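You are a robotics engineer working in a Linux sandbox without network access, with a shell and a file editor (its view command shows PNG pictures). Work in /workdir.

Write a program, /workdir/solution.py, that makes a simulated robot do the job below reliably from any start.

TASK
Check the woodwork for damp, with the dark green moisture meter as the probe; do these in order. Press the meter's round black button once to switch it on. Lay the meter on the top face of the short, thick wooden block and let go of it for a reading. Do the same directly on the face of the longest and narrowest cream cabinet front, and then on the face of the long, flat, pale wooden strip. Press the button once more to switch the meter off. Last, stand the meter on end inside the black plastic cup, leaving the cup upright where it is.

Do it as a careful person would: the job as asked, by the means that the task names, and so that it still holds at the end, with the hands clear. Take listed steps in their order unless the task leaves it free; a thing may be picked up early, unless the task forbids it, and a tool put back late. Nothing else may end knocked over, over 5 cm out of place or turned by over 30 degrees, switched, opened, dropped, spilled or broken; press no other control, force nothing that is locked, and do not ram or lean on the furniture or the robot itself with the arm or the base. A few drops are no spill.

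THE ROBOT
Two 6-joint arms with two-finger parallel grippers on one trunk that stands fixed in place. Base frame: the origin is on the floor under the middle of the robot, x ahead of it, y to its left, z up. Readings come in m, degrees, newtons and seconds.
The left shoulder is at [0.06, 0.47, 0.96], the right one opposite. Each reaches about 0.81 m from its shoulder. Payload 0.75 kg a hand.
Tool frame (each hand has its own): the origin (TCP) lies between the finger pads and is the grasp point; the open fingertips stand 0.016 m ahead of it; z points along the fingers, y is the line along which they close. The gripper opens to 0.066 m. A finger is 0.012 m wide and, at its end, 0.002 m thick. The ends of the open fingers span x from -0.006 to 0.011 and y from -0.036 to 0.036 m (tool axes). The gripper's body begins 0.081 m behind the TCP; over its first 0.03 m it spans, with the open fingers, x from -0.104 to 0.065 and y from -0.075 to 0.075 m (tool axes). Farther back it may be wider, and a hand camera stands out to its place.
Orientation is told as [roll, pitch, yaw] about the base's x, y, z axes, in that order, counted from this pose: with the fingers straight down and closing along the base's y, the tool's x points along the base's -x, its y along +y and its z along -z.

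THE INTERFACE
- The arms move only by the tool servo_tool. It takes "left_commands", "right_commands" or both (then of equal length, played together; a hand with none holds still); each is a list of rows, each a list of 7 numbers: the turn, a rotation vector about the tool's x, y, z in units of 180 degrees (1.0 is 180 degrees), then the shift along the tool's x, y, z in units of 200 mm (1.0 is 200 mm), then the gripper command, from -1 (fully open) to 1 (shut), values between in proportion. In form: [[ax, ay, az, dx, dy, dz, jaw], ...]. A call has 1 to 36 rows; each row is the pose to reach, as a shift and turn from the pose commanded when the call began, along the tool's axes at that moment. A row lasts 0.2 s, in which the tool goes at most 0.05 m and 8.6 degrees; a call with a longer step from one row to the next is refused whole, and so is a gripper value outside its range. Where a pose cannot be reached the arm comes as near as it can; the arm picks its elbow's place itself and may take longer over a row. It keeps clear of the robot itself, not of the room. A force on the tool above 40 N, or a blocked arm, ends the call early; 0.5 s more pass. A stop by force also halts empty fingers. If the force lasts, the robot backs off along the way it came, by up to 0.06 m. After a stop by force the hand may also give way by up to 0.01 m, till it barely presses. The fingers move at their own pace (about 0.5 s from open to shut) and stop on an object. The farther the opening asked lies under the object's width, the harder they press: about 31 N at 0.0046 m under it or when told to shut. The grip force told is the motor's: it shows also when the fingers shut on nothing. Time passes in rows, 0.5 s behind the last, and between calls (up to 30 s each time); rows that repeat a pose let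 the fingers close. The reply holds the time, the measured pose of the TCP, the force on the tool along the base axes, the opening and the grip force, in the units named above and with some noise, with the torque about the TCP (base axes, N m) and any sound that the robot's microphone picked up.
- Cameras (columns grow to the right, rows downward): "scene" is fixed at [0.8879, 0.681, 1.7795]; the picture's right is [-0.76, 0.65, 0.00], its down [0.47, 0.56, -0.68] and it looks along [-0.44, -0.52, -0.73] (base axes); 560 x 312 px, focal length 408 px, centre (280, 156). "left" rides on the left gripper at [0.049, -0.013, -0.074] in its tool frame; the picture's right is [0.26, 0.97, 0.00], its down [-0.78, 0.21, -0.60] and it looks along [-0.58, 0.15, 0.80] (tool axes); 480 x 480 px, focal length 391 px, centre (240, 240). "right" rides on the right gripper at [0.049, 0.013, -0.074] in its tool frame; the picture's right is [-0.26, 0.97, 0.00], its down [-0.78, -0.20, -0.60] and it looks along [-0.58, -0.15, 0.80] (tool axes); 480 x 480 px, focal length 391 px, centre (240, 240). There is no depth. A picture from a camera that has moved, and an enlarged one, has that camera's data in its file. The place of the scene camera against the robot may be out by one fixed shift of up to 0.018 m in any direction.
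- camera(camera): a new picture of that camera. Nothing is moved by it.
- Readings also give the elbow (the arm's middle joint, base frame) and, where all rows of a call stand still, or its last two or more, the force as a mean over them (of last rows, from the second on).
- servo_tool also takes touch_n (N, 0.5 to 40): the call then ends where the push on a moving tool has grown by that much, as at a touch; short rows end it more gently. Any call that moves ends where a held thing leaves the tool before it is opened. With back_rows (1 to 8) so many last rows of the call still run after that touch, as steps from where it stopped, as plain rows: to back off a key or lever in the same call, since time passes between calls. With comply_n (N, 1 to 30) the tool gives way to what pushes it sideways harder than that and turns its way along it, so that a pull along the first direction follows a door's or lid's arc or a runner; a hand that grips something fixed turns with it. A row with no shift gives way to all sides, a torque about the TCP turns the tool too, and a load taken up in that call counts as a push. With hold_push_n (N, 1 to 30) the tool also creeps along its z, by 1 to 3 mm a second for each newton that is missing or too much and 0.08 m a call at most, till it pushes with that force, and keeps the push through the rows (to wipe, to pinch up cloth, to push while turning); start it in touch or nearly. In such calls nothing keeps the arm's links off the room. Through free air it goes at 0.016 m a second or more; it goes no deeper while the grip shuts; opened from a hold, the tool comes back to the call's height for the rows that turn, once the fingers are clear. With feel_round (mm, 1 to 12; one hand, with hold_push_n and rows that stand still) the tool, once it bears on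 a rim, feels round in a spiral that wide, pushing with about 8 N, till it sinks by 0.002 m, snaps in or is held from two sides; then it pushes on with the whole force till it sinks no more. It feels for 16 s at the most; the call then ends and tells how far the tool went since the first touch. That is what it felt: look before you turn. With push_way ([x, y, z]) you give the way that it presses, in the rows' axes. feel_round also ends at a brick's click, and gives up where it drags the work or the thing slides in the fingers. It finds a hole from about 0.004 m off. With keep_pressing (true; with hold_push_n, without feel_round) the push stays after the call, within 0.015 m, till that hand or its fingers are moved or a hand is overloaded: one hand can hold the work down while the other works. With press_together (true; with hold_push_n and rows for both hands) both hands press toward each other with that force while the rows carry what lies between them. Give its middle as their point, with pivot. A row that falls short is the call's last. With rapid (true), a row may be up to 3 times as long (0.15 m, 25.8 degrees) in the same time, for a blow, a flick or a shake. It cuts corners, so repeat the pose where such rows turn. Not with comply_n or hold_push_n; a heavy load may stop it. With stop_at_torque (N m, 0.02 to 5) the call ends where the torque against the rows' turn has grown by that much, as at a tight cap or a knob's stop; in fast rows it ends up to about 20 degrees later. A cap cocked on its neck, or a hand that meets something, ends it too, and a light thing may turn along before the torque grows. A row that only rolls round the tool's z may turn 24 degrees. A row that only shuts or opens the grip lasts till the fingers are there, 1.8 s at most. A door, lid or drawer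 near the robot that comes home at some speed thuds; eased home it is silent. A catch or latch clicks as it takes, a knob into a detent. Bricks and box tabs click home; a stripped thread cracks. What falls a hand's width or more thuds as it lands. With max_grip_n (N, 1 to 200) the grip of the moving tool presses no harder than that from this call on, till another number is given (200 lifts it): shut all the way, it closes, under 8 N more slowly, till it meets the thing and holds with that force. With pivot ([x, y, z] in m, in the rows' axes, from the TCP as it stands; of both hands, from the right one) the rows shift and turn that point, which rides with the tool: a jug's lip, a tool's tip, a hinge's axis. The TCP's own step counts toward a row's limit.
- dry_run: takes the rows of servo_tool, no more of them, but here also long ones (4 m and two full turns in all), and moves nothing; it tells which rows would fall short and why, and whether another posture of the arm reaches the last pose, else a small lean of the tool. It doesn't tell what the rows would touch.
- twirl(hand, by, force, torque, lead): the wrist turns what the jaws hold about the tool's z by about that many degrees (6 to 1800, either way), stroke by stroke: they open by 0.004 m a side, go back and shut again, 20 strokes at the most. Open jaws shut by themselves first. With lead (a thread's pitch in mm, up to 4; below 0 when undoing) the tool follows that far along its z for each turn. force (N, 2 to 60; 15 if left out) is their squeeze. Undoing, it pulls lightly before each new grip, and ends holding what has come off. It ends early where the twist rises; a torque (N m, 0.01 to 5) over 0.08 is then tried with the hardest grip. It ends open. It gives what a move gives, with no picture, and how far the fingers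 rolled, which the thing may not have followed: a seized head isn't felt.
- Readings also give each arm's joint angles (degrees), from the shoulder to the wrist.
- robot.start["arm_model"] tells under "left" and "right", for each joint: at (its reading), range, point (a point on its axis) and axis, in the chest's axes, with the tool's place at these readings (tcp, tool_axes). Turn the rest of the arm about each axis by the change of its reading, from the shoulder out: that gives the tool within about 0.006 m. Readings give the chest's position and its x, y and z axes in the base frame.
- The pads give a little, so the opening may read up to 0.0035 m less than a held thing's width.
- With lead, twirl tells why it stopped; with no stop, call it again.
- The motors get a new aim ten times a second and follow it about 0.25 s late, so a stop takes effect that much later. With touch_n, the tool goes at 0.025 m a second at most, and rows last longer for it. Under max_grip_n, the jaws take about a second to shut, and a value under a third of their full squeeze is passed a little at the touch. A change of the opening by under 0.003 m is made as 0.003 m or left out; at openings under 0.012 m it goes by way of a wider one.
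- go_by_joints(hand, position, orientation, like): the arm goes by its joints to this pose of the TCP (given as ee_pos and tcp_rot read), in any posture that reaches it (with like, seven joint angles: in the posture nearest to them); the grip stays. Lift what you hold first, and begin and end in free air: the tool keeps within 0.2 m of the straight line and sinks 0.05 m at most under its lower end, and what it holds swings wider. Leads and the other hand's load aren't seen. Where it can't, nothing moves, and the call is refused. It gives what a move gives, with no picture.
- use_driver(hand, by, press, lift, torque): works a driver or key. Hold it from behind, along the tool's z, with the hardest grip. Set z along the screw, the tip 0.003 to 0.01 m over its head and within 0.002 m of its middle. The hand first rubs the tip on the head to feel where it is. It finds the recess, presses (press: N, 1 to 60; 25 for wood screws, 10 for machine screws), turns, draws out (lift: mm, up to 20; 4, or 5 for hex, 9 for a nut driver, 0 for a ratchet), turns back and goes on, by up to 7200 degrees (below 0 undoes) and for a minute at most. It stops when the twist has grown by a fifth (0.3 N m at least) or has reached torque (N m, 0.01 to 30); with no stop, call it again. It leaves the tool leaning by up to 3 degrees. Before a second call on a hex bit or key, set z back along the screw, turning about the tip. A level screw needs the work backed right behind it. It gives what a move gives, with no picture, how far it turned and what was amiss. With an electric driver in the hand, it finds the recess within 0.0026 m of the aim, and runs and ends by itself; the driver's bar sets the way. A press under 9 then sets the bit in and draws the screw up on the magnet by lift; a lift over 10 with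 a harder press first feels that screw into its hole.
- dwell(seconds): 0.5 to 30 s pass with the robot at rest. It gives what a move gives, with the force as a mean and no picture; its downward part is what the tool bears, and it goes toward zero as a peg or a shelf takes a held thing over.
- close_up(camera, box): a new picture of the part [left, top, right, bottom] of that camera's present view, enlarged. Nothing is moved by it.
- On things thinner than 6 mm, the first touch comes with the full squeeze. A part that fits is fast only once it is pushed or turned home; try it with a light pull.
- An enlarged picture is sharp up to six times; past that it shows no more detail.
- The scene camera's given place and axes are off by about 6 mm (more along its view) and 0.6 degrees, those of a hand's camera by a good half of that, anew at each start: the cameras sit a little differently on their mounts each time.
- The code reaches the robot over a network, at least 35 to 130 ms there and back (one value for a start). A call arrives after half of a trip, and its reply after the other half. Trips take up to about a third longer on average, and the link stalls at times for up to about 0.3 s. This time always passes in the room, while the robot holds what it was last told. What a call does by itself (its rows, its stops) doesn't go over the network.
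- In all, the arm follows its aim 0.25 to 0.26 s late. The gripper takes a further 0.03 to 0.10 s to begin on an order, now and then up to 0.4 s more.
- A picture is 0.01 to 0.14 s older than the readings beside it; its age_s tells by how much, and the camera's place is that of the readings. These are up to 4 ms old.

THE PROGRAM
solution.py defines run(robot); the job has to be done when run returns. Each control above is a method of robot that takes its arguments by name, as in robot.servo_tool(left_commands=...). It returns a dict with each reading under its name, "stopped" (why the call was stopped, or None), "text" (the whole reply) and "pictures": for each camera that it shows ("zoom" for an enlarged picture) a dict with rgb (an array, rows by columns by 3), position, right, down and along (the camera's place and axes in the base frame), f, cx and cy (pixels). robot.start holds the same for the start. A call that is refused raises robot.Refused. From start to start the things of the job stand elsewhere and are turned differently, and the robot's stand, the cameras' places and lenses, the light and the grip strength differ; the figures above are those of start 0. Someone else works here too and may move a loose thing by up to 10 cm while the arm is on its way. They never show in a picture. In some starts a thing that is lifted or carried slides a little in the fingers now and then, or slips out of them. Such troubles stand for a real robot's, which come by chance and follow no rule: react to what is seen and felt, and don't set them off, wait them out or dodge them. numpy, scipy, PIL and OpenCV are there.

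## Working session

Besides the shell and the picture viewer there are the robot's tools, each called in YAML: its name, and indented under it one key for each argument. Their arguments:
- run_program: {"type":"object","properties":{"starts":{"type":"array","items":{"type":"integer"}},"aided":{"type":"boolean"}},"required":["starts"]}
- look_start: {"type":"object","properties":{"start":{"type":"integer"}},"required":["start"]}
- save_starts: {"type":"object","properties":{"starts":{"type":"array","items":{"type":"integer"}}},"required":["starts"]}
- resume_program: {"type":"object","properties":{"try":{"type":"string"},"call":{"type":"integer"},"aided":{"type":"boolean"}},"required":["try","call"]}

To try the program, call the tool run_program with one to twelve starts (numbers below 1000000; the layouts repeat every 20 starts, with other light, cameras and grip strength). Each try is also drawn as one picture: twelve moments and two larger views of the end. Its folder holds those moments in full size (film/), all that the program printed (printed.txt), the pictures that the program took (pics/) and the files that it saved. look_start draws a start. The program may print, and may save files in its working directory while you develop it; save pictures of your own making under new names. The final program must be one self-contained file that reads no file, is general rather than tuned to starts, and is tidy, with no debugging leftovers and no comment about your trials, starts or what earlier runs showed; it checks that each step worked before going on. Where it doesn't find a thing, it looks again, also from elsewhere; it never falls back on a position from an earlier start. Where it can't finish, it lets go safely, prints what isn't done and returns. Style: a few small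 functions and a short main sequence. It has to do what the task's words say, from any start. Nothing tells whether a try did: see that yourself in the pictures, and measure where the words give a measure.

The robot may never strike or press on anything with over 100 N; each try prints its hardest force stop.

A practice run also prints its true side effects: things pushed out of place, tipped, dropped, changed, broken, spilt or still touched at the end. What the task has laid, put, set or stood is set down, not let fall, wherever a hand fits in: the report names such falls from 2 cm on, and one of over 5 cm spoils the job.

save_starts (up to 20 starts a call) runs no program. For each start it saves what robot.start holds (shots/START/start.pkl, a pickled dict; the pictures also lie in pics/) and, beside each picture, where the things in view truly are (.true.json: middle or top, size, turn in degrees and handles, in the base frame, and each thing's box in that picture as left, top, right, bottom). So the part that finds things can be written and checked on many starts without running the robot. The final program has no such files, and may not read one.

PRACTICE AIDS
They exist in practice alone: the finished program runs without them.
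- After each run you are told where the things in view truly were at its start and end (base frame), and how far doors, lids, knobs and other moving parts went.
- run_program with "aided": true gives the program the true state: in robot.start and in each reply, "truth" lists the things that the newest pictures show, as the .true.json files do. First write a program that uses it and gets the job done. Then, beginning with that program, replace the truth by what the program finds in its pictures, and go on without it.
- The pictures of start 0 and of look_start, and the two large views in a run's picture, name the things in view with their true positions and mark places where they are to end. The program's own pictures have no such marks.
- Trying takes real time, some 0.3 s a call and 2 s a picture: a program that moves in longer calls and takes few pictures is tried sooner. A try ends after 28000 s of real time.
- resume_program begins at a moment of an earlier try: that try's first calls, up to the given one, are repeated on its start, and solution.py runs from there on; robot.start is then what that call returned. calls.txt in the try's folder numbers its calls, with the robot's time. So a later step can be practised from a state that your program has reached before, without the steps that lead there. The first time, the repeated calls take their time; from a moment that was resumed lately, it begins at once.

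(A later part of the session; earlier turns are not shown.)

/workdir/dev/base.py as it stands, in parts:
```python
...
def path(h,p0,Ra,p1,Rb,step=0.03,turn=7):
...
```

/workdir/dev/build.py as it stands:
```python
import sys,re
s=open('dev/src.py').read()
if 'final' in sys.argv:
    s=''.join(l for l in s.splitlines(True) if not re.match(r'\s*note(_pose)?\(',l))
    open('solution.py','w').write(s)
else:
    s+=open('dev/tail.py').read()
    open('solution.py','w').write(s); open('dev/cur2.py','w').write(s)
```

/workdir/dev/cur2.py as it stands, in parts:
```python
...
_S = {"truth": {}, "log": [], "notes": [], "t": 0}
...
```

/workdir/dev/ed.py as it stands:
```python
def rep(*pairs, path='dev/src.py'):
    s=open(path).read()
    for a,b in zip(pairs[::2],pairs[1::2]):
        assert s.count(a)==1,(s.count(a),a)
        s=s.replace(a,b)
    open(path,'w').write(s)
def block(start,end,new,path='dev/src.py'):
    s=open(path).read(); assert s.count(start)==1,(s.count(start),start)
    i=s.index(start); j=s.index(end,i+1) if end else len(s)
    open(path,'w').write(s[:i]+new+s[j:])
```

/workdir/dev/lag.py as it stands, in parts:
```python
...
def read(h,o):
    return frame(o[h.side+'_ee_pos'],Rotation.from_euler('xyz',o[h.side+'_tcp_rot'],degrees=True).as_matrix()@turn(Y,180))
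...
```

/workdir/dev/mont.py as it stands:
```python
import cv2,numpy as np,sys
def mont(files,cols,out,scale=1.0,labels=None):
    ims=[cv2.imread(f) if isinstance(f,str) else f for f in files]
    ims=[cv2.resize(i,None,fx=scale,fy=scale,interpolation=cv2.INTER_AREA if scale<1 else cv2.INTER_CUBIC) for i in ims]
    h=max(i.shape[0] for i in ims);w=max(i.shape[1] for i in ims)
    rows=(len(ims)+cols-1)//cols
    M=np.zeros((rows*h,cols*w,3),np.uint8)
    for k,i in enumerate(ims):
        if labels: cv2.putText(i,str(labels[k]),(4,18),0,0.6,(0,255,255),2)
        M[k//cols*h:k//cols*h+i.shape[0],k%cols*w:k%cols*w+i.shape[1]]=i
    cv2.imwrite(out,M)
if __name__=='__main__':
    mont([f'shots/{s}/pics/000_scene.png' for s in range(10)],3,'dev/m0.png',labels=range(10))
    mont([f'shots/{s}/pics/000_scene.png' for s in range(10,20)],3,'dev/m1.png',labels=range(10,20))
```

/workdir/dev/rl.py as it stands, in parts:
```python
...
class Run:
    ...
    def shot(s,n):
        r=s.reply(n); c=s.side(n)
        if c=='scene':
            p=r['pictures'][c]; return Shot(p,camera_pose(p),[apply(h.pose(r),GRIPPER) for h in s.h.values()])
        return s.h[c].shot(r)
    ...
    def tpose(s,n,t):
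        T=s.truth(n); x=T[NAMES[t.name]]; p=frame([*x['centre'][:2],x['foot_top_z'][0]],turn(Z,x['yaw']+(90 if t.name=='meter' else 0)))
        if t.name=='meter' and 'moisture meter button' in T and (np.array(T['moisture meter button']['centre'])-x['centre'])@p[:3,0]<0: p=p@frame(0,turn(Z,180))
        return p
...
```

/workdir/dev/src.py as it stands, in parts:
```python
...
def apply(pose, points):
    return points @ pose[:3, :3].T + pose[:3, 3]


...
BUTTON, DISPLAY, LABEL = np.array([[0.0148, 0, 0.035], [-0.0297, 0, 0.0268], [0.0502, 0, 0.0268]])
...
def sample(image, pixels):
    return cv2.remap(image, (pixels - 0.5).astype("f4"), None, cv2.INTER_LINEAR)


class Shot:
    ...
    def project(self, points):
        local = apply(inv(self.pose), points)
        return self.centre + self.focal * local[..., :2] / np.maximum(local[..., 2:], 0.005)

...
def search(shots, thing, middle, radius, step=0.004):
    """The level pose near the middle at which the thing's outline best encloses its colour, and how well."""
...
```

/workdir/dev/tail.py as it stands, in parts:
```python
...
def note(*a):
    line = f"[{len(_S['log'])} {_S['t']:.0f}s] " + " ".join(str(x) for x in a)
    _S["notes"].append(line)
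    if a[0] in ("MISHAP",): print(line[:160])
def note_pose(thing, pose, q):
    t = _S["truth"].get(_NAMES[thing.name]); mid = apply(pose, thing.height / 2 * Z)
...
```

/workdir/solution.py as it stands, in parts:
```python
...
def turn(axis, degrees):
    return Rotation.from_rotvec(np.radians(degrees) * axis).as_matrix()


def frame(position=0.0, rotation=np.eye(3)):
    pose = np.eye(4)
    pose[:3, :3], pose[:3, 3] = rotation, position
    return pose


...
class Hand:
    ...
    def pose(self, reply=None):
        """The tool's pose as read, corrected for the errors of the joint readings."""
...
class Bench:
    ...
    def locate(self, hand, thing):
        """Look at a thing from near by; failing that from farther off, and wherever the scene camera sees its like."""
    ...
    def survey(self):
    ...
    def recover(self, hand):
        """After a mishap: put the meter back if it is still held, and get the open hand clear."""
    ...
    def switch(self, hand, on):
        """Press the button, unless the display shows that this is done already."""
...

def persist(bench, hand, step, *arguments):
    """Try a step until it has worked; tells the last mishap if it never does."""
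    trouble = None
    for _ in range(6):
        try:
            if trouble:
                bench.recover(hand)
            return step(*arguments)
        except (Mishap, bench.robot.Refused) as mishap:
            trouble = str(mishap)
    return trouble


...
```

View /workdir/runs/037_start241/film.png

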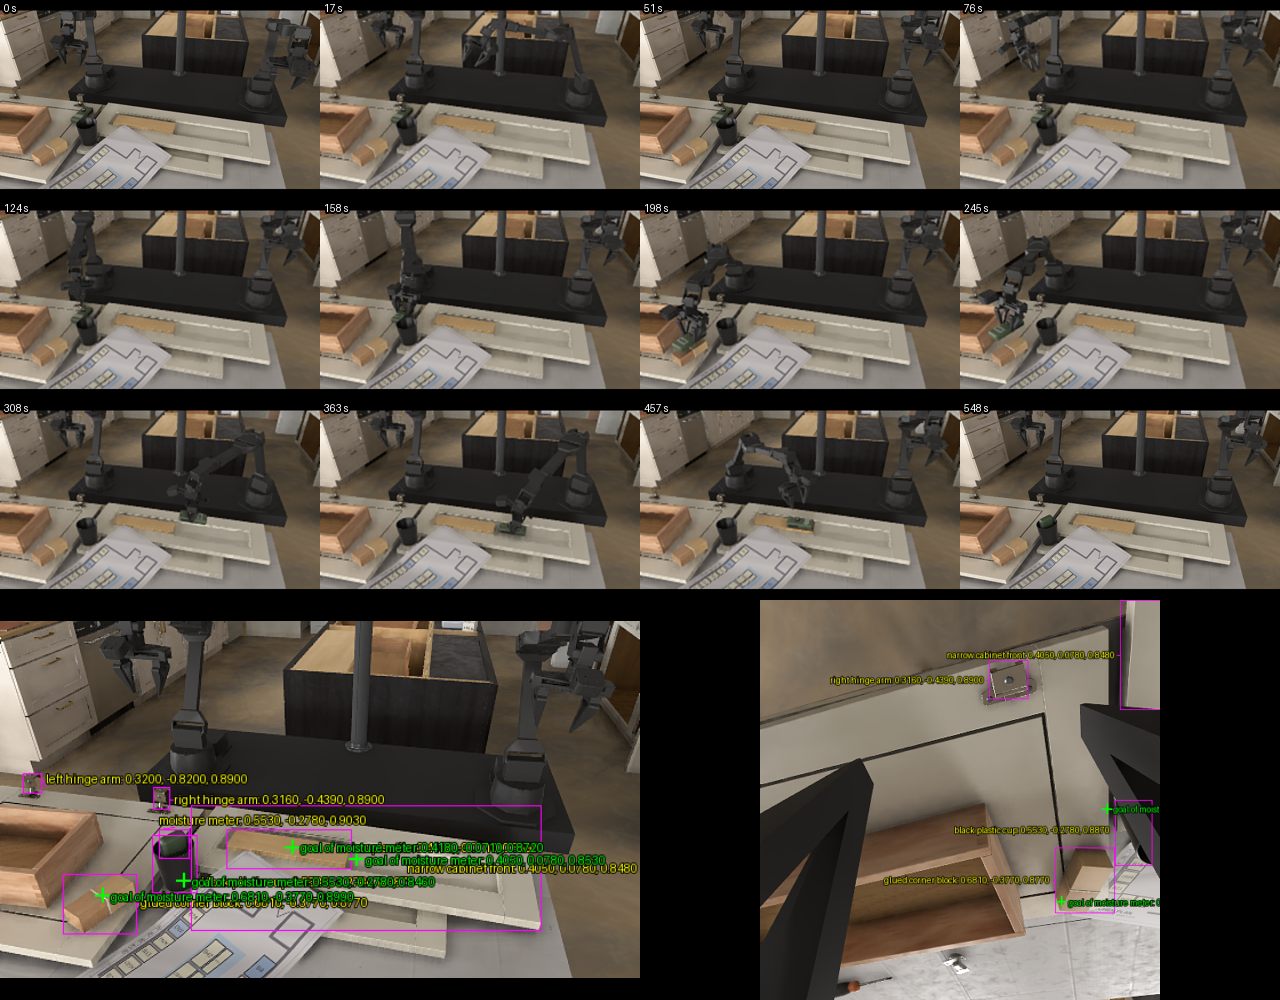

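```bash
cd /workdir; cat > dev/sheet.py <<'E'
import sys,glob,re,cv2,numpy as np; sys.path.insert(0,'dev')
from mont import mont
def key(d):
    calls=[l.split() for l in open(d+'/calls.txt')]
    pics=sorted(p for p in glob.glob(d+'/pics/*.png') if not p.split('/')[-1].startswith('000'))
    cams=[i for i,c in enumerate(calls) if c[3]=='camera']; assert len(cams)==len(pics)
    lays=[k for k,i in enumerate(cams) if calls[i-1][3]=='dwell' and calls[i-2][3]=='dwell']
    return pics,lays,calls,cams
if __name__=='__main__':
    dirs=sorted(glob.glob(f'runs/{sys.argv[1]}_*'))
    for part in range(0,len(dirs),6):
        ims=[];lab=[]
        for d in dirs[part:part+6]:
            pics,lays,calls,cams=key(d)
            print(d,len(pics),'pictures; lays at',lays,'after last lay',len(pics)-1-lays[-1] if lays else None, open(d+'/printed.txt').read())
            sel=(lays+[lays[-1]]*4)[:1]+(lays[-3:] if len(lays)>3 else (lays+[lays[-1]]*4)[1:4])+[min(lays[-1]+3,len(pics)-1),len(pics)-1]
            for k in sel:
                im=cv2.imread(pics[k]); im=np.clip(im*(170/np.percentile(im,85)),0,255).astype('u1')
                ims.append(im[40:440,40:440]); lab.append(d[-3:]+' '+pics[k].split('/')[-1][:5])
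        mont(ims,6,f'dev/sheet{part//6}.png',0.62,lab)
E
python3 dev/sheet.py 037
```

```text
runs/037_start240 47 pictures; lays at [24, 28, 32, 37] after last lay 9 
runs/037_start241 53 pictures; lays at [27, 31, 35, 43] after last lay 9 
runs/037_start242 47 pictures; lays at [24, 28, 32, 37] after last lay 9 
runs/037_start243 47 pictures; lays at [24, 28, 32, 37] after last lay 9 
runs/037_start244 47 pictures; lays at [24, 28, 32, 37] after last lay 9 
runs/037_start245 47 pictures; lays at [24, 28, 32, 37] after last lay 9 
runs/037_start246 51 pictures; lays at [24, 28, 32, 37] after last lay 13 
runs/037_start247 47 pictures; lays at [24, 28, 32, 37] after last lay 9 
runs/037_start248 50 pictures; lays at [24, 28, 32, 40] after last lay 9 
runs/037_start249 47 pictures; lays at [24, 28, 32, 37] after last lay 9 
runs/037_start250 47 pictures; lays at [24, 28, 32, 37] after last lay 9 
runs/037_start251 47 pictures; lays at [24, 28, 32, 37] after last lay 9 
```

View /workdir/dev/sheet0.png

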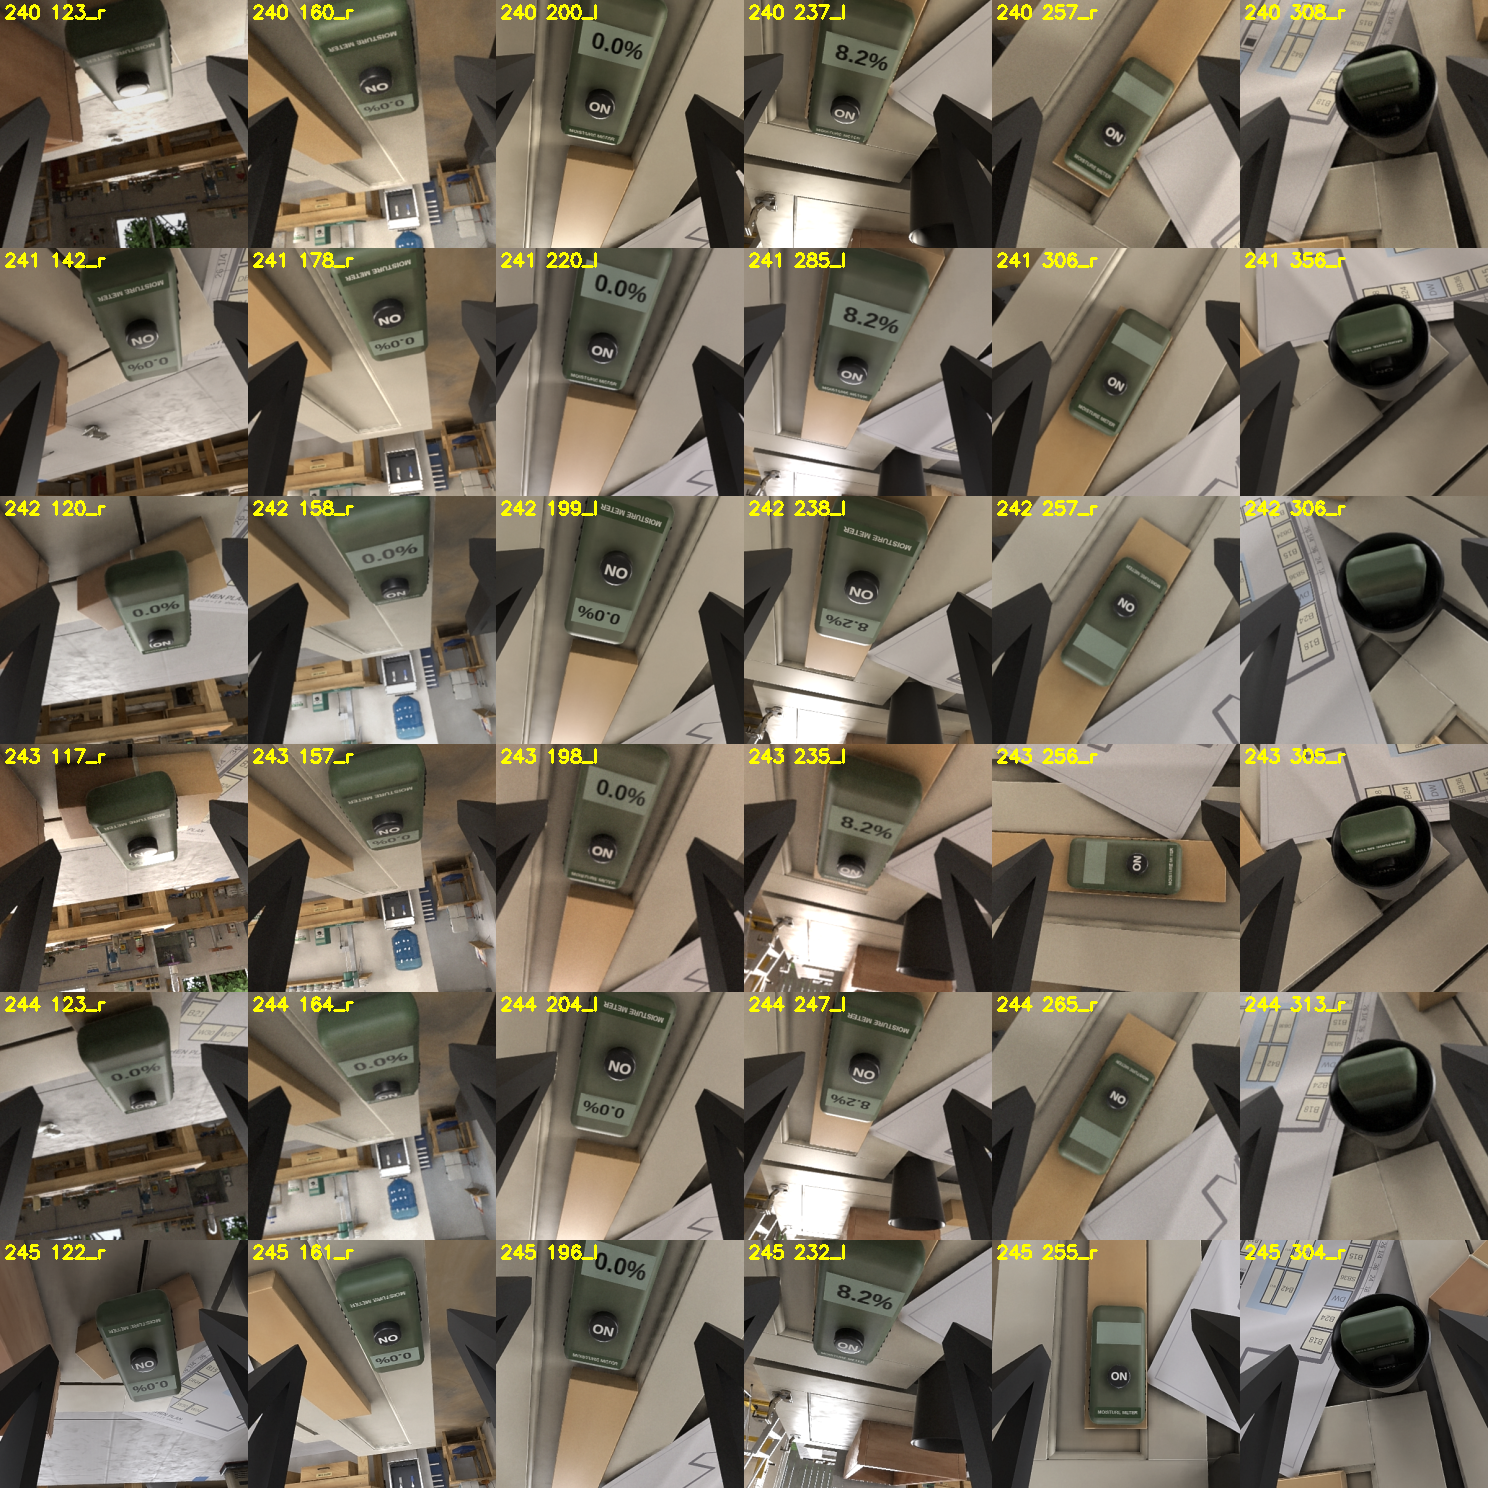

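View /workdir/dev/sheet1.png

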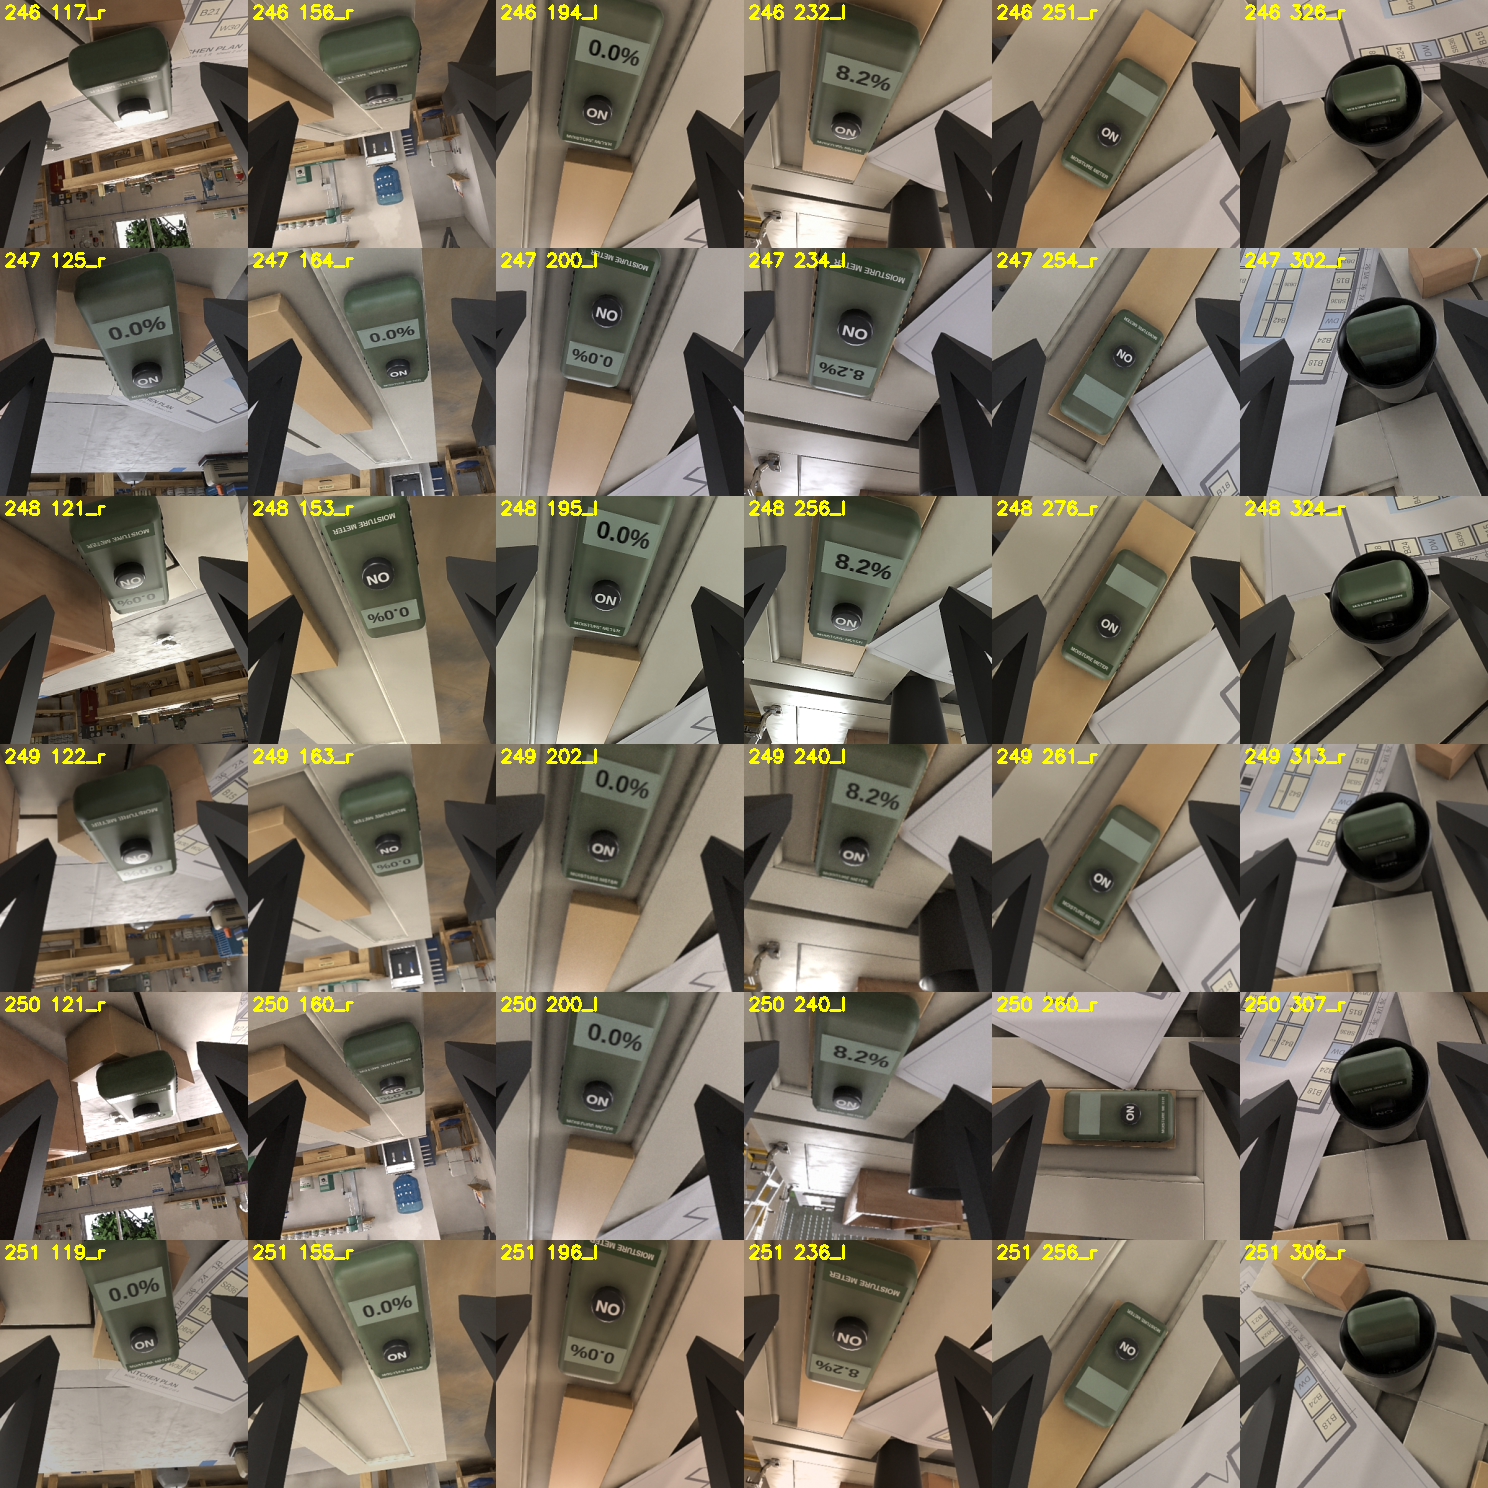

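```bash
cd /workdir; python3 - <<'E'
import sys; sys.path.insert(0,'dev')
from sheet import *
ims=[];lab=[]
for s,rng in ((241,list(range(20,28))+list(range(37,45))),(246,range(42,50)),(248,range(33,41))):
    d=f'runs/037_start{s}'; pics,lays,calls,cams=key(d)
    for k in rng:
        im=cv2.imread(pics[k]); im=np.clip(im*(170/np.percentile(im,85)),0,255).astype('u1'); ims.append(cv2.resize(im,(480,480))); lab.append(f'{s} {k} {calls[cams[k]][1]}s')
mont(ims,8,'dev/o.png',0.42,lab)
# display crops on the block, many runs
from rl import *
ims=[];lab=[]
for f in sorted(glob.glob('runs/02[349]_*')+glob.glob('runs/03[0-3]_*')):
    r=Run(f[5:]); notes=open(f+'/notes.txt').read()
    m=re.search(r'\[(\d+) \d+s\] == the reading on the cabinet front',notes)
    if not m: continue
    n=[p for p in r.pics() if p>int(m.group(1))][0]
    try: sh=r.shot(n); p=r.tpose(n,r.b.meter)
    except Exception as e: continue
    g=np.stack(np.meshgrid(np.linspace(-.03,.03,90),np.linspace(.018,-.018,54)),-1)
    P=np.dstack([-g[...,1],g[...,0],0*g[...,0]])+DISPLAY
    im=sample(sh.image,sh.project(apply(p,P)))[...,::-1]; ims.append(np.clip(im*200/im.max(),0,255).astype('u1'))
mont(ims,14,'dev/o2.png',1.0); print(len(ims))
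E
```

```text
82
```

View /workdir/dev/o.png

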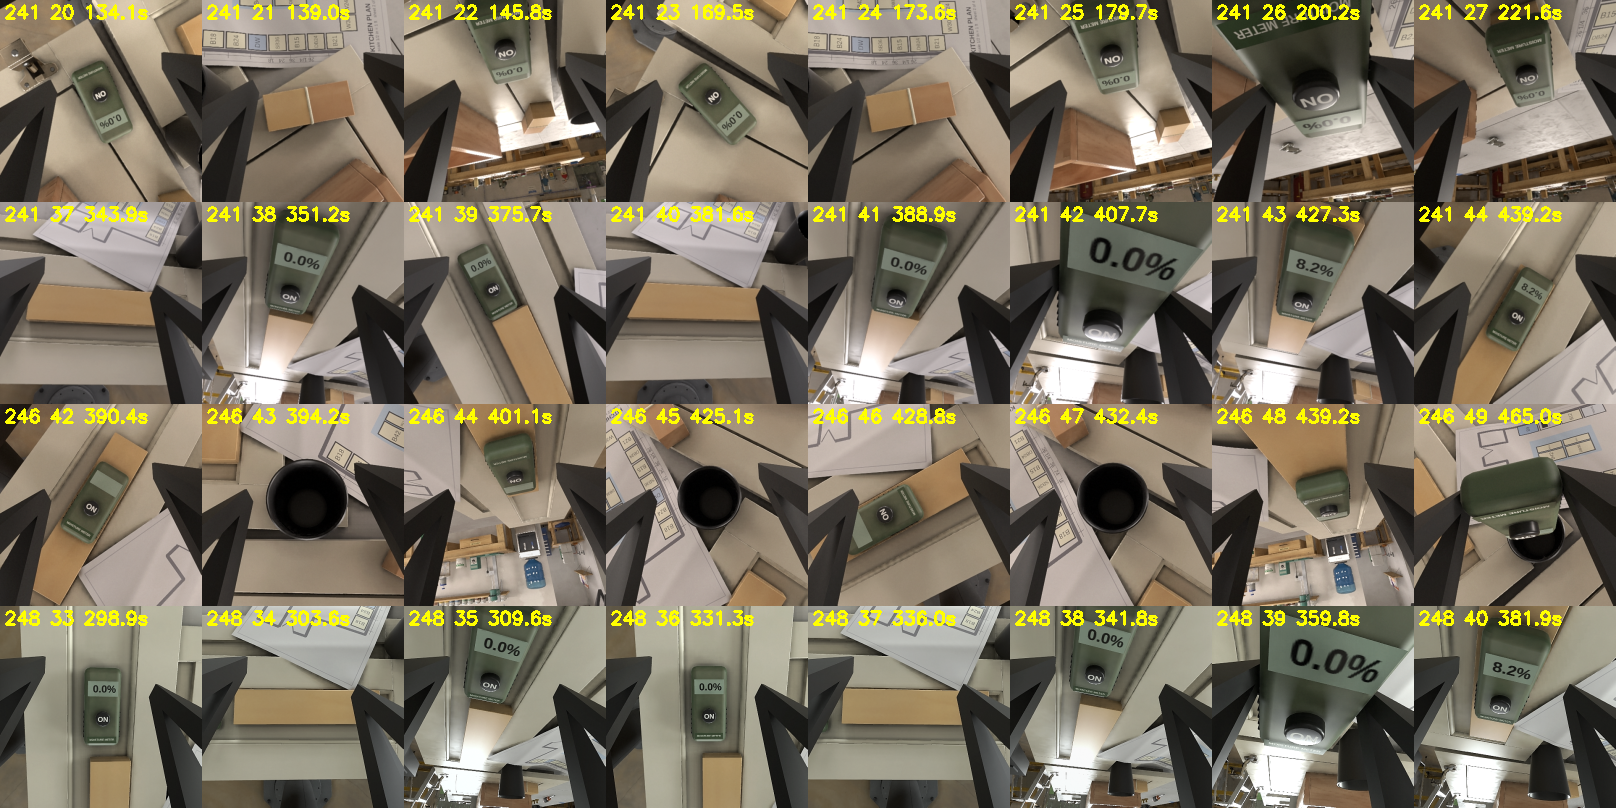

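View /workdir/dev/o2.png

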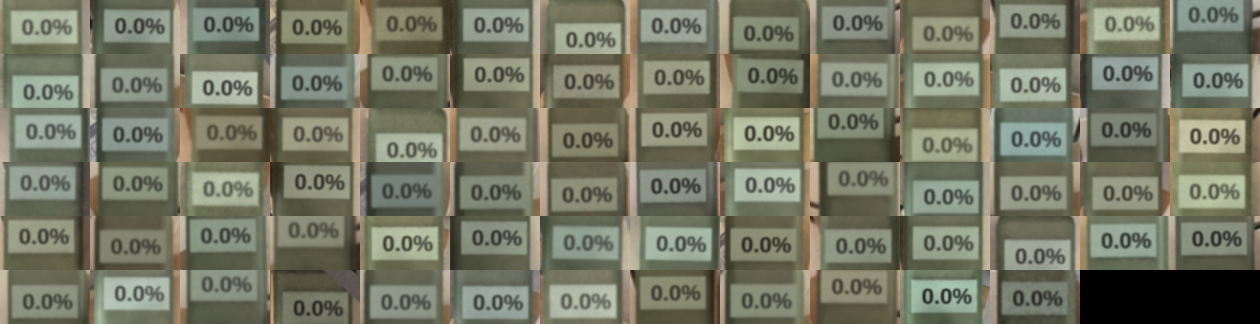

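```bash
cd /workdir; cat > dev/exp13.py <<'E'

def _exp(robot):
    b = Bench(robot); h = b.right
    b.survey(); b.switch(h, True)
    for k, (x, y) in enumerate([(0.035, 0), (-0.035, 0), (0, 0)]):
        places = lambda: [(0, b.block.pose @ frame([x * np.sign(b.block.pose[0, 0]), y, b.block.height], turn(Z, yaw))) for yaw in (0, 180)]
        print(x, persist(b, h, b.lay, h, b.block, places))
        robot.dwell(seconds=20)
        shot = b.locate(h, b.meter); T = _S["truth"]
        print(T["moisture meter"]["centre"], T["moisture meter"]["tilt"], T["moisture meter button"]["centre"], T.get("glued corner block", {}).get("centre"))
        cv2.imwrite(f"on_block{k}.png", shot.image[..., ::-1].astype("u1"))
        print(persist(b, h, b.lay, h, b.front, b.on_frame))
_run = _exp
E
python3 dev/build.py; cat dev/exp13.py >> solution.py
```

```text
(no output)
```

run_program:
  starts: [1]
  aided: true

```text
start 1: the program ran to its end; ended at 543 s after 283 calls; force stops 0; side effects: none; picture: runs/038_start1/film.png
truly, at the start (base frame, m): moisture meter button middle [0.409, -0.375, 0.889], slid to -0.0 (shut 0.0, open 0.004); moisture meter middle [0.423, -0.377, 0.871], turned -97.0 degrees; glued corner block middle [0.681, -0.377, 0.877], turned -21.0 degrees; narrow cabinet front middle [0.405, 0.078, 0.848], turned 88.0 degrees; maple stile middle [0.418, -0.07, 0.859], turned 89.0 degrees; black plastic cup middle [0.555, -0.279, 0.887], turned 90.0 degrees; right hinge arm middle [0.316, -0.439, 0.89], turned to -0.0 degrees (shut 0.0, open 80.0); short cabinet front middle [0.471, -0.008, 0.829], turned 89.0 degrees
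truly, at the end (base frame, m): moisture meter button middle [0.305, -0.016, 0.889], slid to -0.0 (shut 0.0, open 0.004); moisture meter middle [0.306, -0.002, 0.871], turned -2.0 degrees; glued corner block middle [0.681, -0.377, 0.877], turned -21.0 degrees; narrow cabinet front middle [0.405, 0.078, 0.848], turned 88.0 degrees; maple stile middle [0.418, -0.069, 0.859], turned 89.0 degrees; black plastic cup middle [0.555, -0.279, 0.887], turned 90.0 degrees; short cabinet front middle [0.471, -0.008, 0.829], turned 89.0 degrees; right hinge arm middle [0.316, -0.439, 0.89], turned to -0.0 degrees (shut 0.0, open 80.0); kitchen plan middle [0.724, -0.152, 0.83], its own corners [[0.872, -0.391, 0.82], [1.005, -0.145, 0.82], [0.576, 0.087, 0.847], [0.449, -0.159, 0.859]], 100% lying open
truly, parts that move: moisture meter button slides from 0 (shut) to 4 (open) mm: -0 at the start, -0 to -0 on the way, -0 at the end; right hinge arm turns from 0 (shut) to 80 (open) degrees: -0 at the start, -0 to -0 on the way, -0 at the end
0.035 None
[0.711, -0.389, 0.909] 0 [0.698, -0.383, 0.927] [0.681, -0.377, 0.877]
None
-0.035 None
[0.649, -0.365, 0.909] 0 [0.636, -0.359, 0.927] [0.681, -0.377, 0.877]
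None
0 None
[0.682, -0.378, 0.909] 0 [0.669, -0.373, 0.927] [0.681, -0.377, 0.877]
None
```

```bash
cd /workdir; cp dev/final_037.py solution.py; python3 - <<'E'
import sys; sys.path.insert(0,'dev')
from mont import mont
mont([f'runs/038_start1/on_block{k}.png' for k in range(3)],3,'dev/o.png',0.8)
E
```

```text
(no output)
```

View /workdir/dev/o.png

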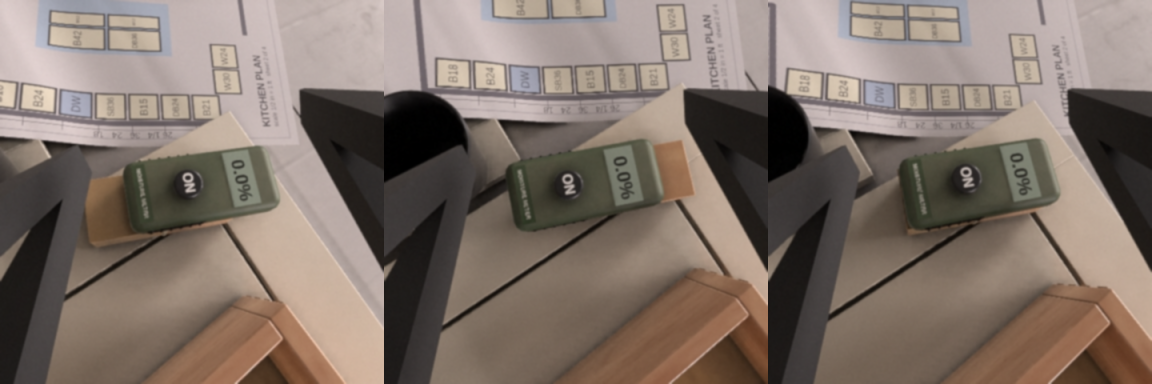

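```bash
cd /workdir; python3 - <<'E'
import sys; sys.path.insert(0,'dev')
from ed import *
block('def persist(', None, '''def persist(bench, name, hand, step, *arguments):
    """Try a step until it has worked, and tell whether it has."""
    for attempt in range(6):
        try:
            if attempt:
                bench.recover(hand)
            step(*arguments)
            return True
        except (Mishap, bench.robot.Refused) as mishap:
            print(f"Trouble with {name}: {mishap}.")
            note("MISHAP", mishap)
    return False


def run(robot):
    bench = Bench(robot)
    left, right = bench.left, bench.right
    steps = [("finding the things", right, bench.survey),
             ("switching the meter on", right, bench.switch, right, True),
             ("the reading on the block", right, bench.lay, right, bench.block, bench.on_block),
             ("the reading on the cabinet front", right, bench.lay, right, bench.front, bench.on_frame),
             ("the reading on its panel", left, bench.lay, left, bench.front, bench.on_panel),
             ("the reading on the strip", left, bench.lay, left, bench.strip, bench.on_strip),
             ("switching the meter off", right, bench.switch, right, False),
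             ("standing the meter in the cup", right, bench.stow, right)]
    for number, (name, hand, *step) in enumerate(steps):
        note("==", name)
        done = persist(bench, name, hand, *step)
        if not done or number + 1 == len(steps) or steps[number + 1][1] is not hand:
            persist(bench, "getting the hand clear", hand, bench.park, hand)
        if not done:
            print(f"Not done: {', '.join(left_over[0] for left_over in steps[number:])}.")
            return
''')
rep('''    if a[0] in ("MISHAP",): print(line[:160])\n''','',path='dev/tail.py')
E
python3 dev/build.py final; python3 dev/lint.py; cp solution.py dev/final_039.py; python3 dev/build.py; cat dev/chk.py
```

```text
[(24, 'edges'), (23, 'calibrate'), (22, 'search_lines'), (22, 'search'), (20, 'fit'), (19, 'switch'), (19, 'locate'), (18, 'run')]
import sys; sys.path.insert(0,'dev')
from rl import *
def check(nm):
    r=Run(nm); out=[]
    for n,(name,k,o) in enumerate(r.log,1):
        if name=='dwell' and k['seconds']==2:
            T=r.truth(n+2); m=T['moisture meter']; z=m['foot_top_z'][0]
            s='glued corner block' if z>.885 else 'maple stile' if z>.864 else 'narrow cabinet front'
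            p=frame([*T[s]['centre'][:2],0],turn(Z,T[s]['yaw'])); d=apply(inv(p),np.array([*m['centre'][:2],0]))
            out.append(f"{s.split()[-1]} z{z*1000:.0f} ({d[0]*1000:.0f},{d[1]*1000:.0f}) {(m['yaw']+90-T[s]['yaw']+90)%180-90:.0f}° t{m['tilt']}")
    return out
for f in sorted(glob.glob(f'runs/{sys.argv[1]}*')): print(f[9:],' | '.join(check(f[5:])))
```

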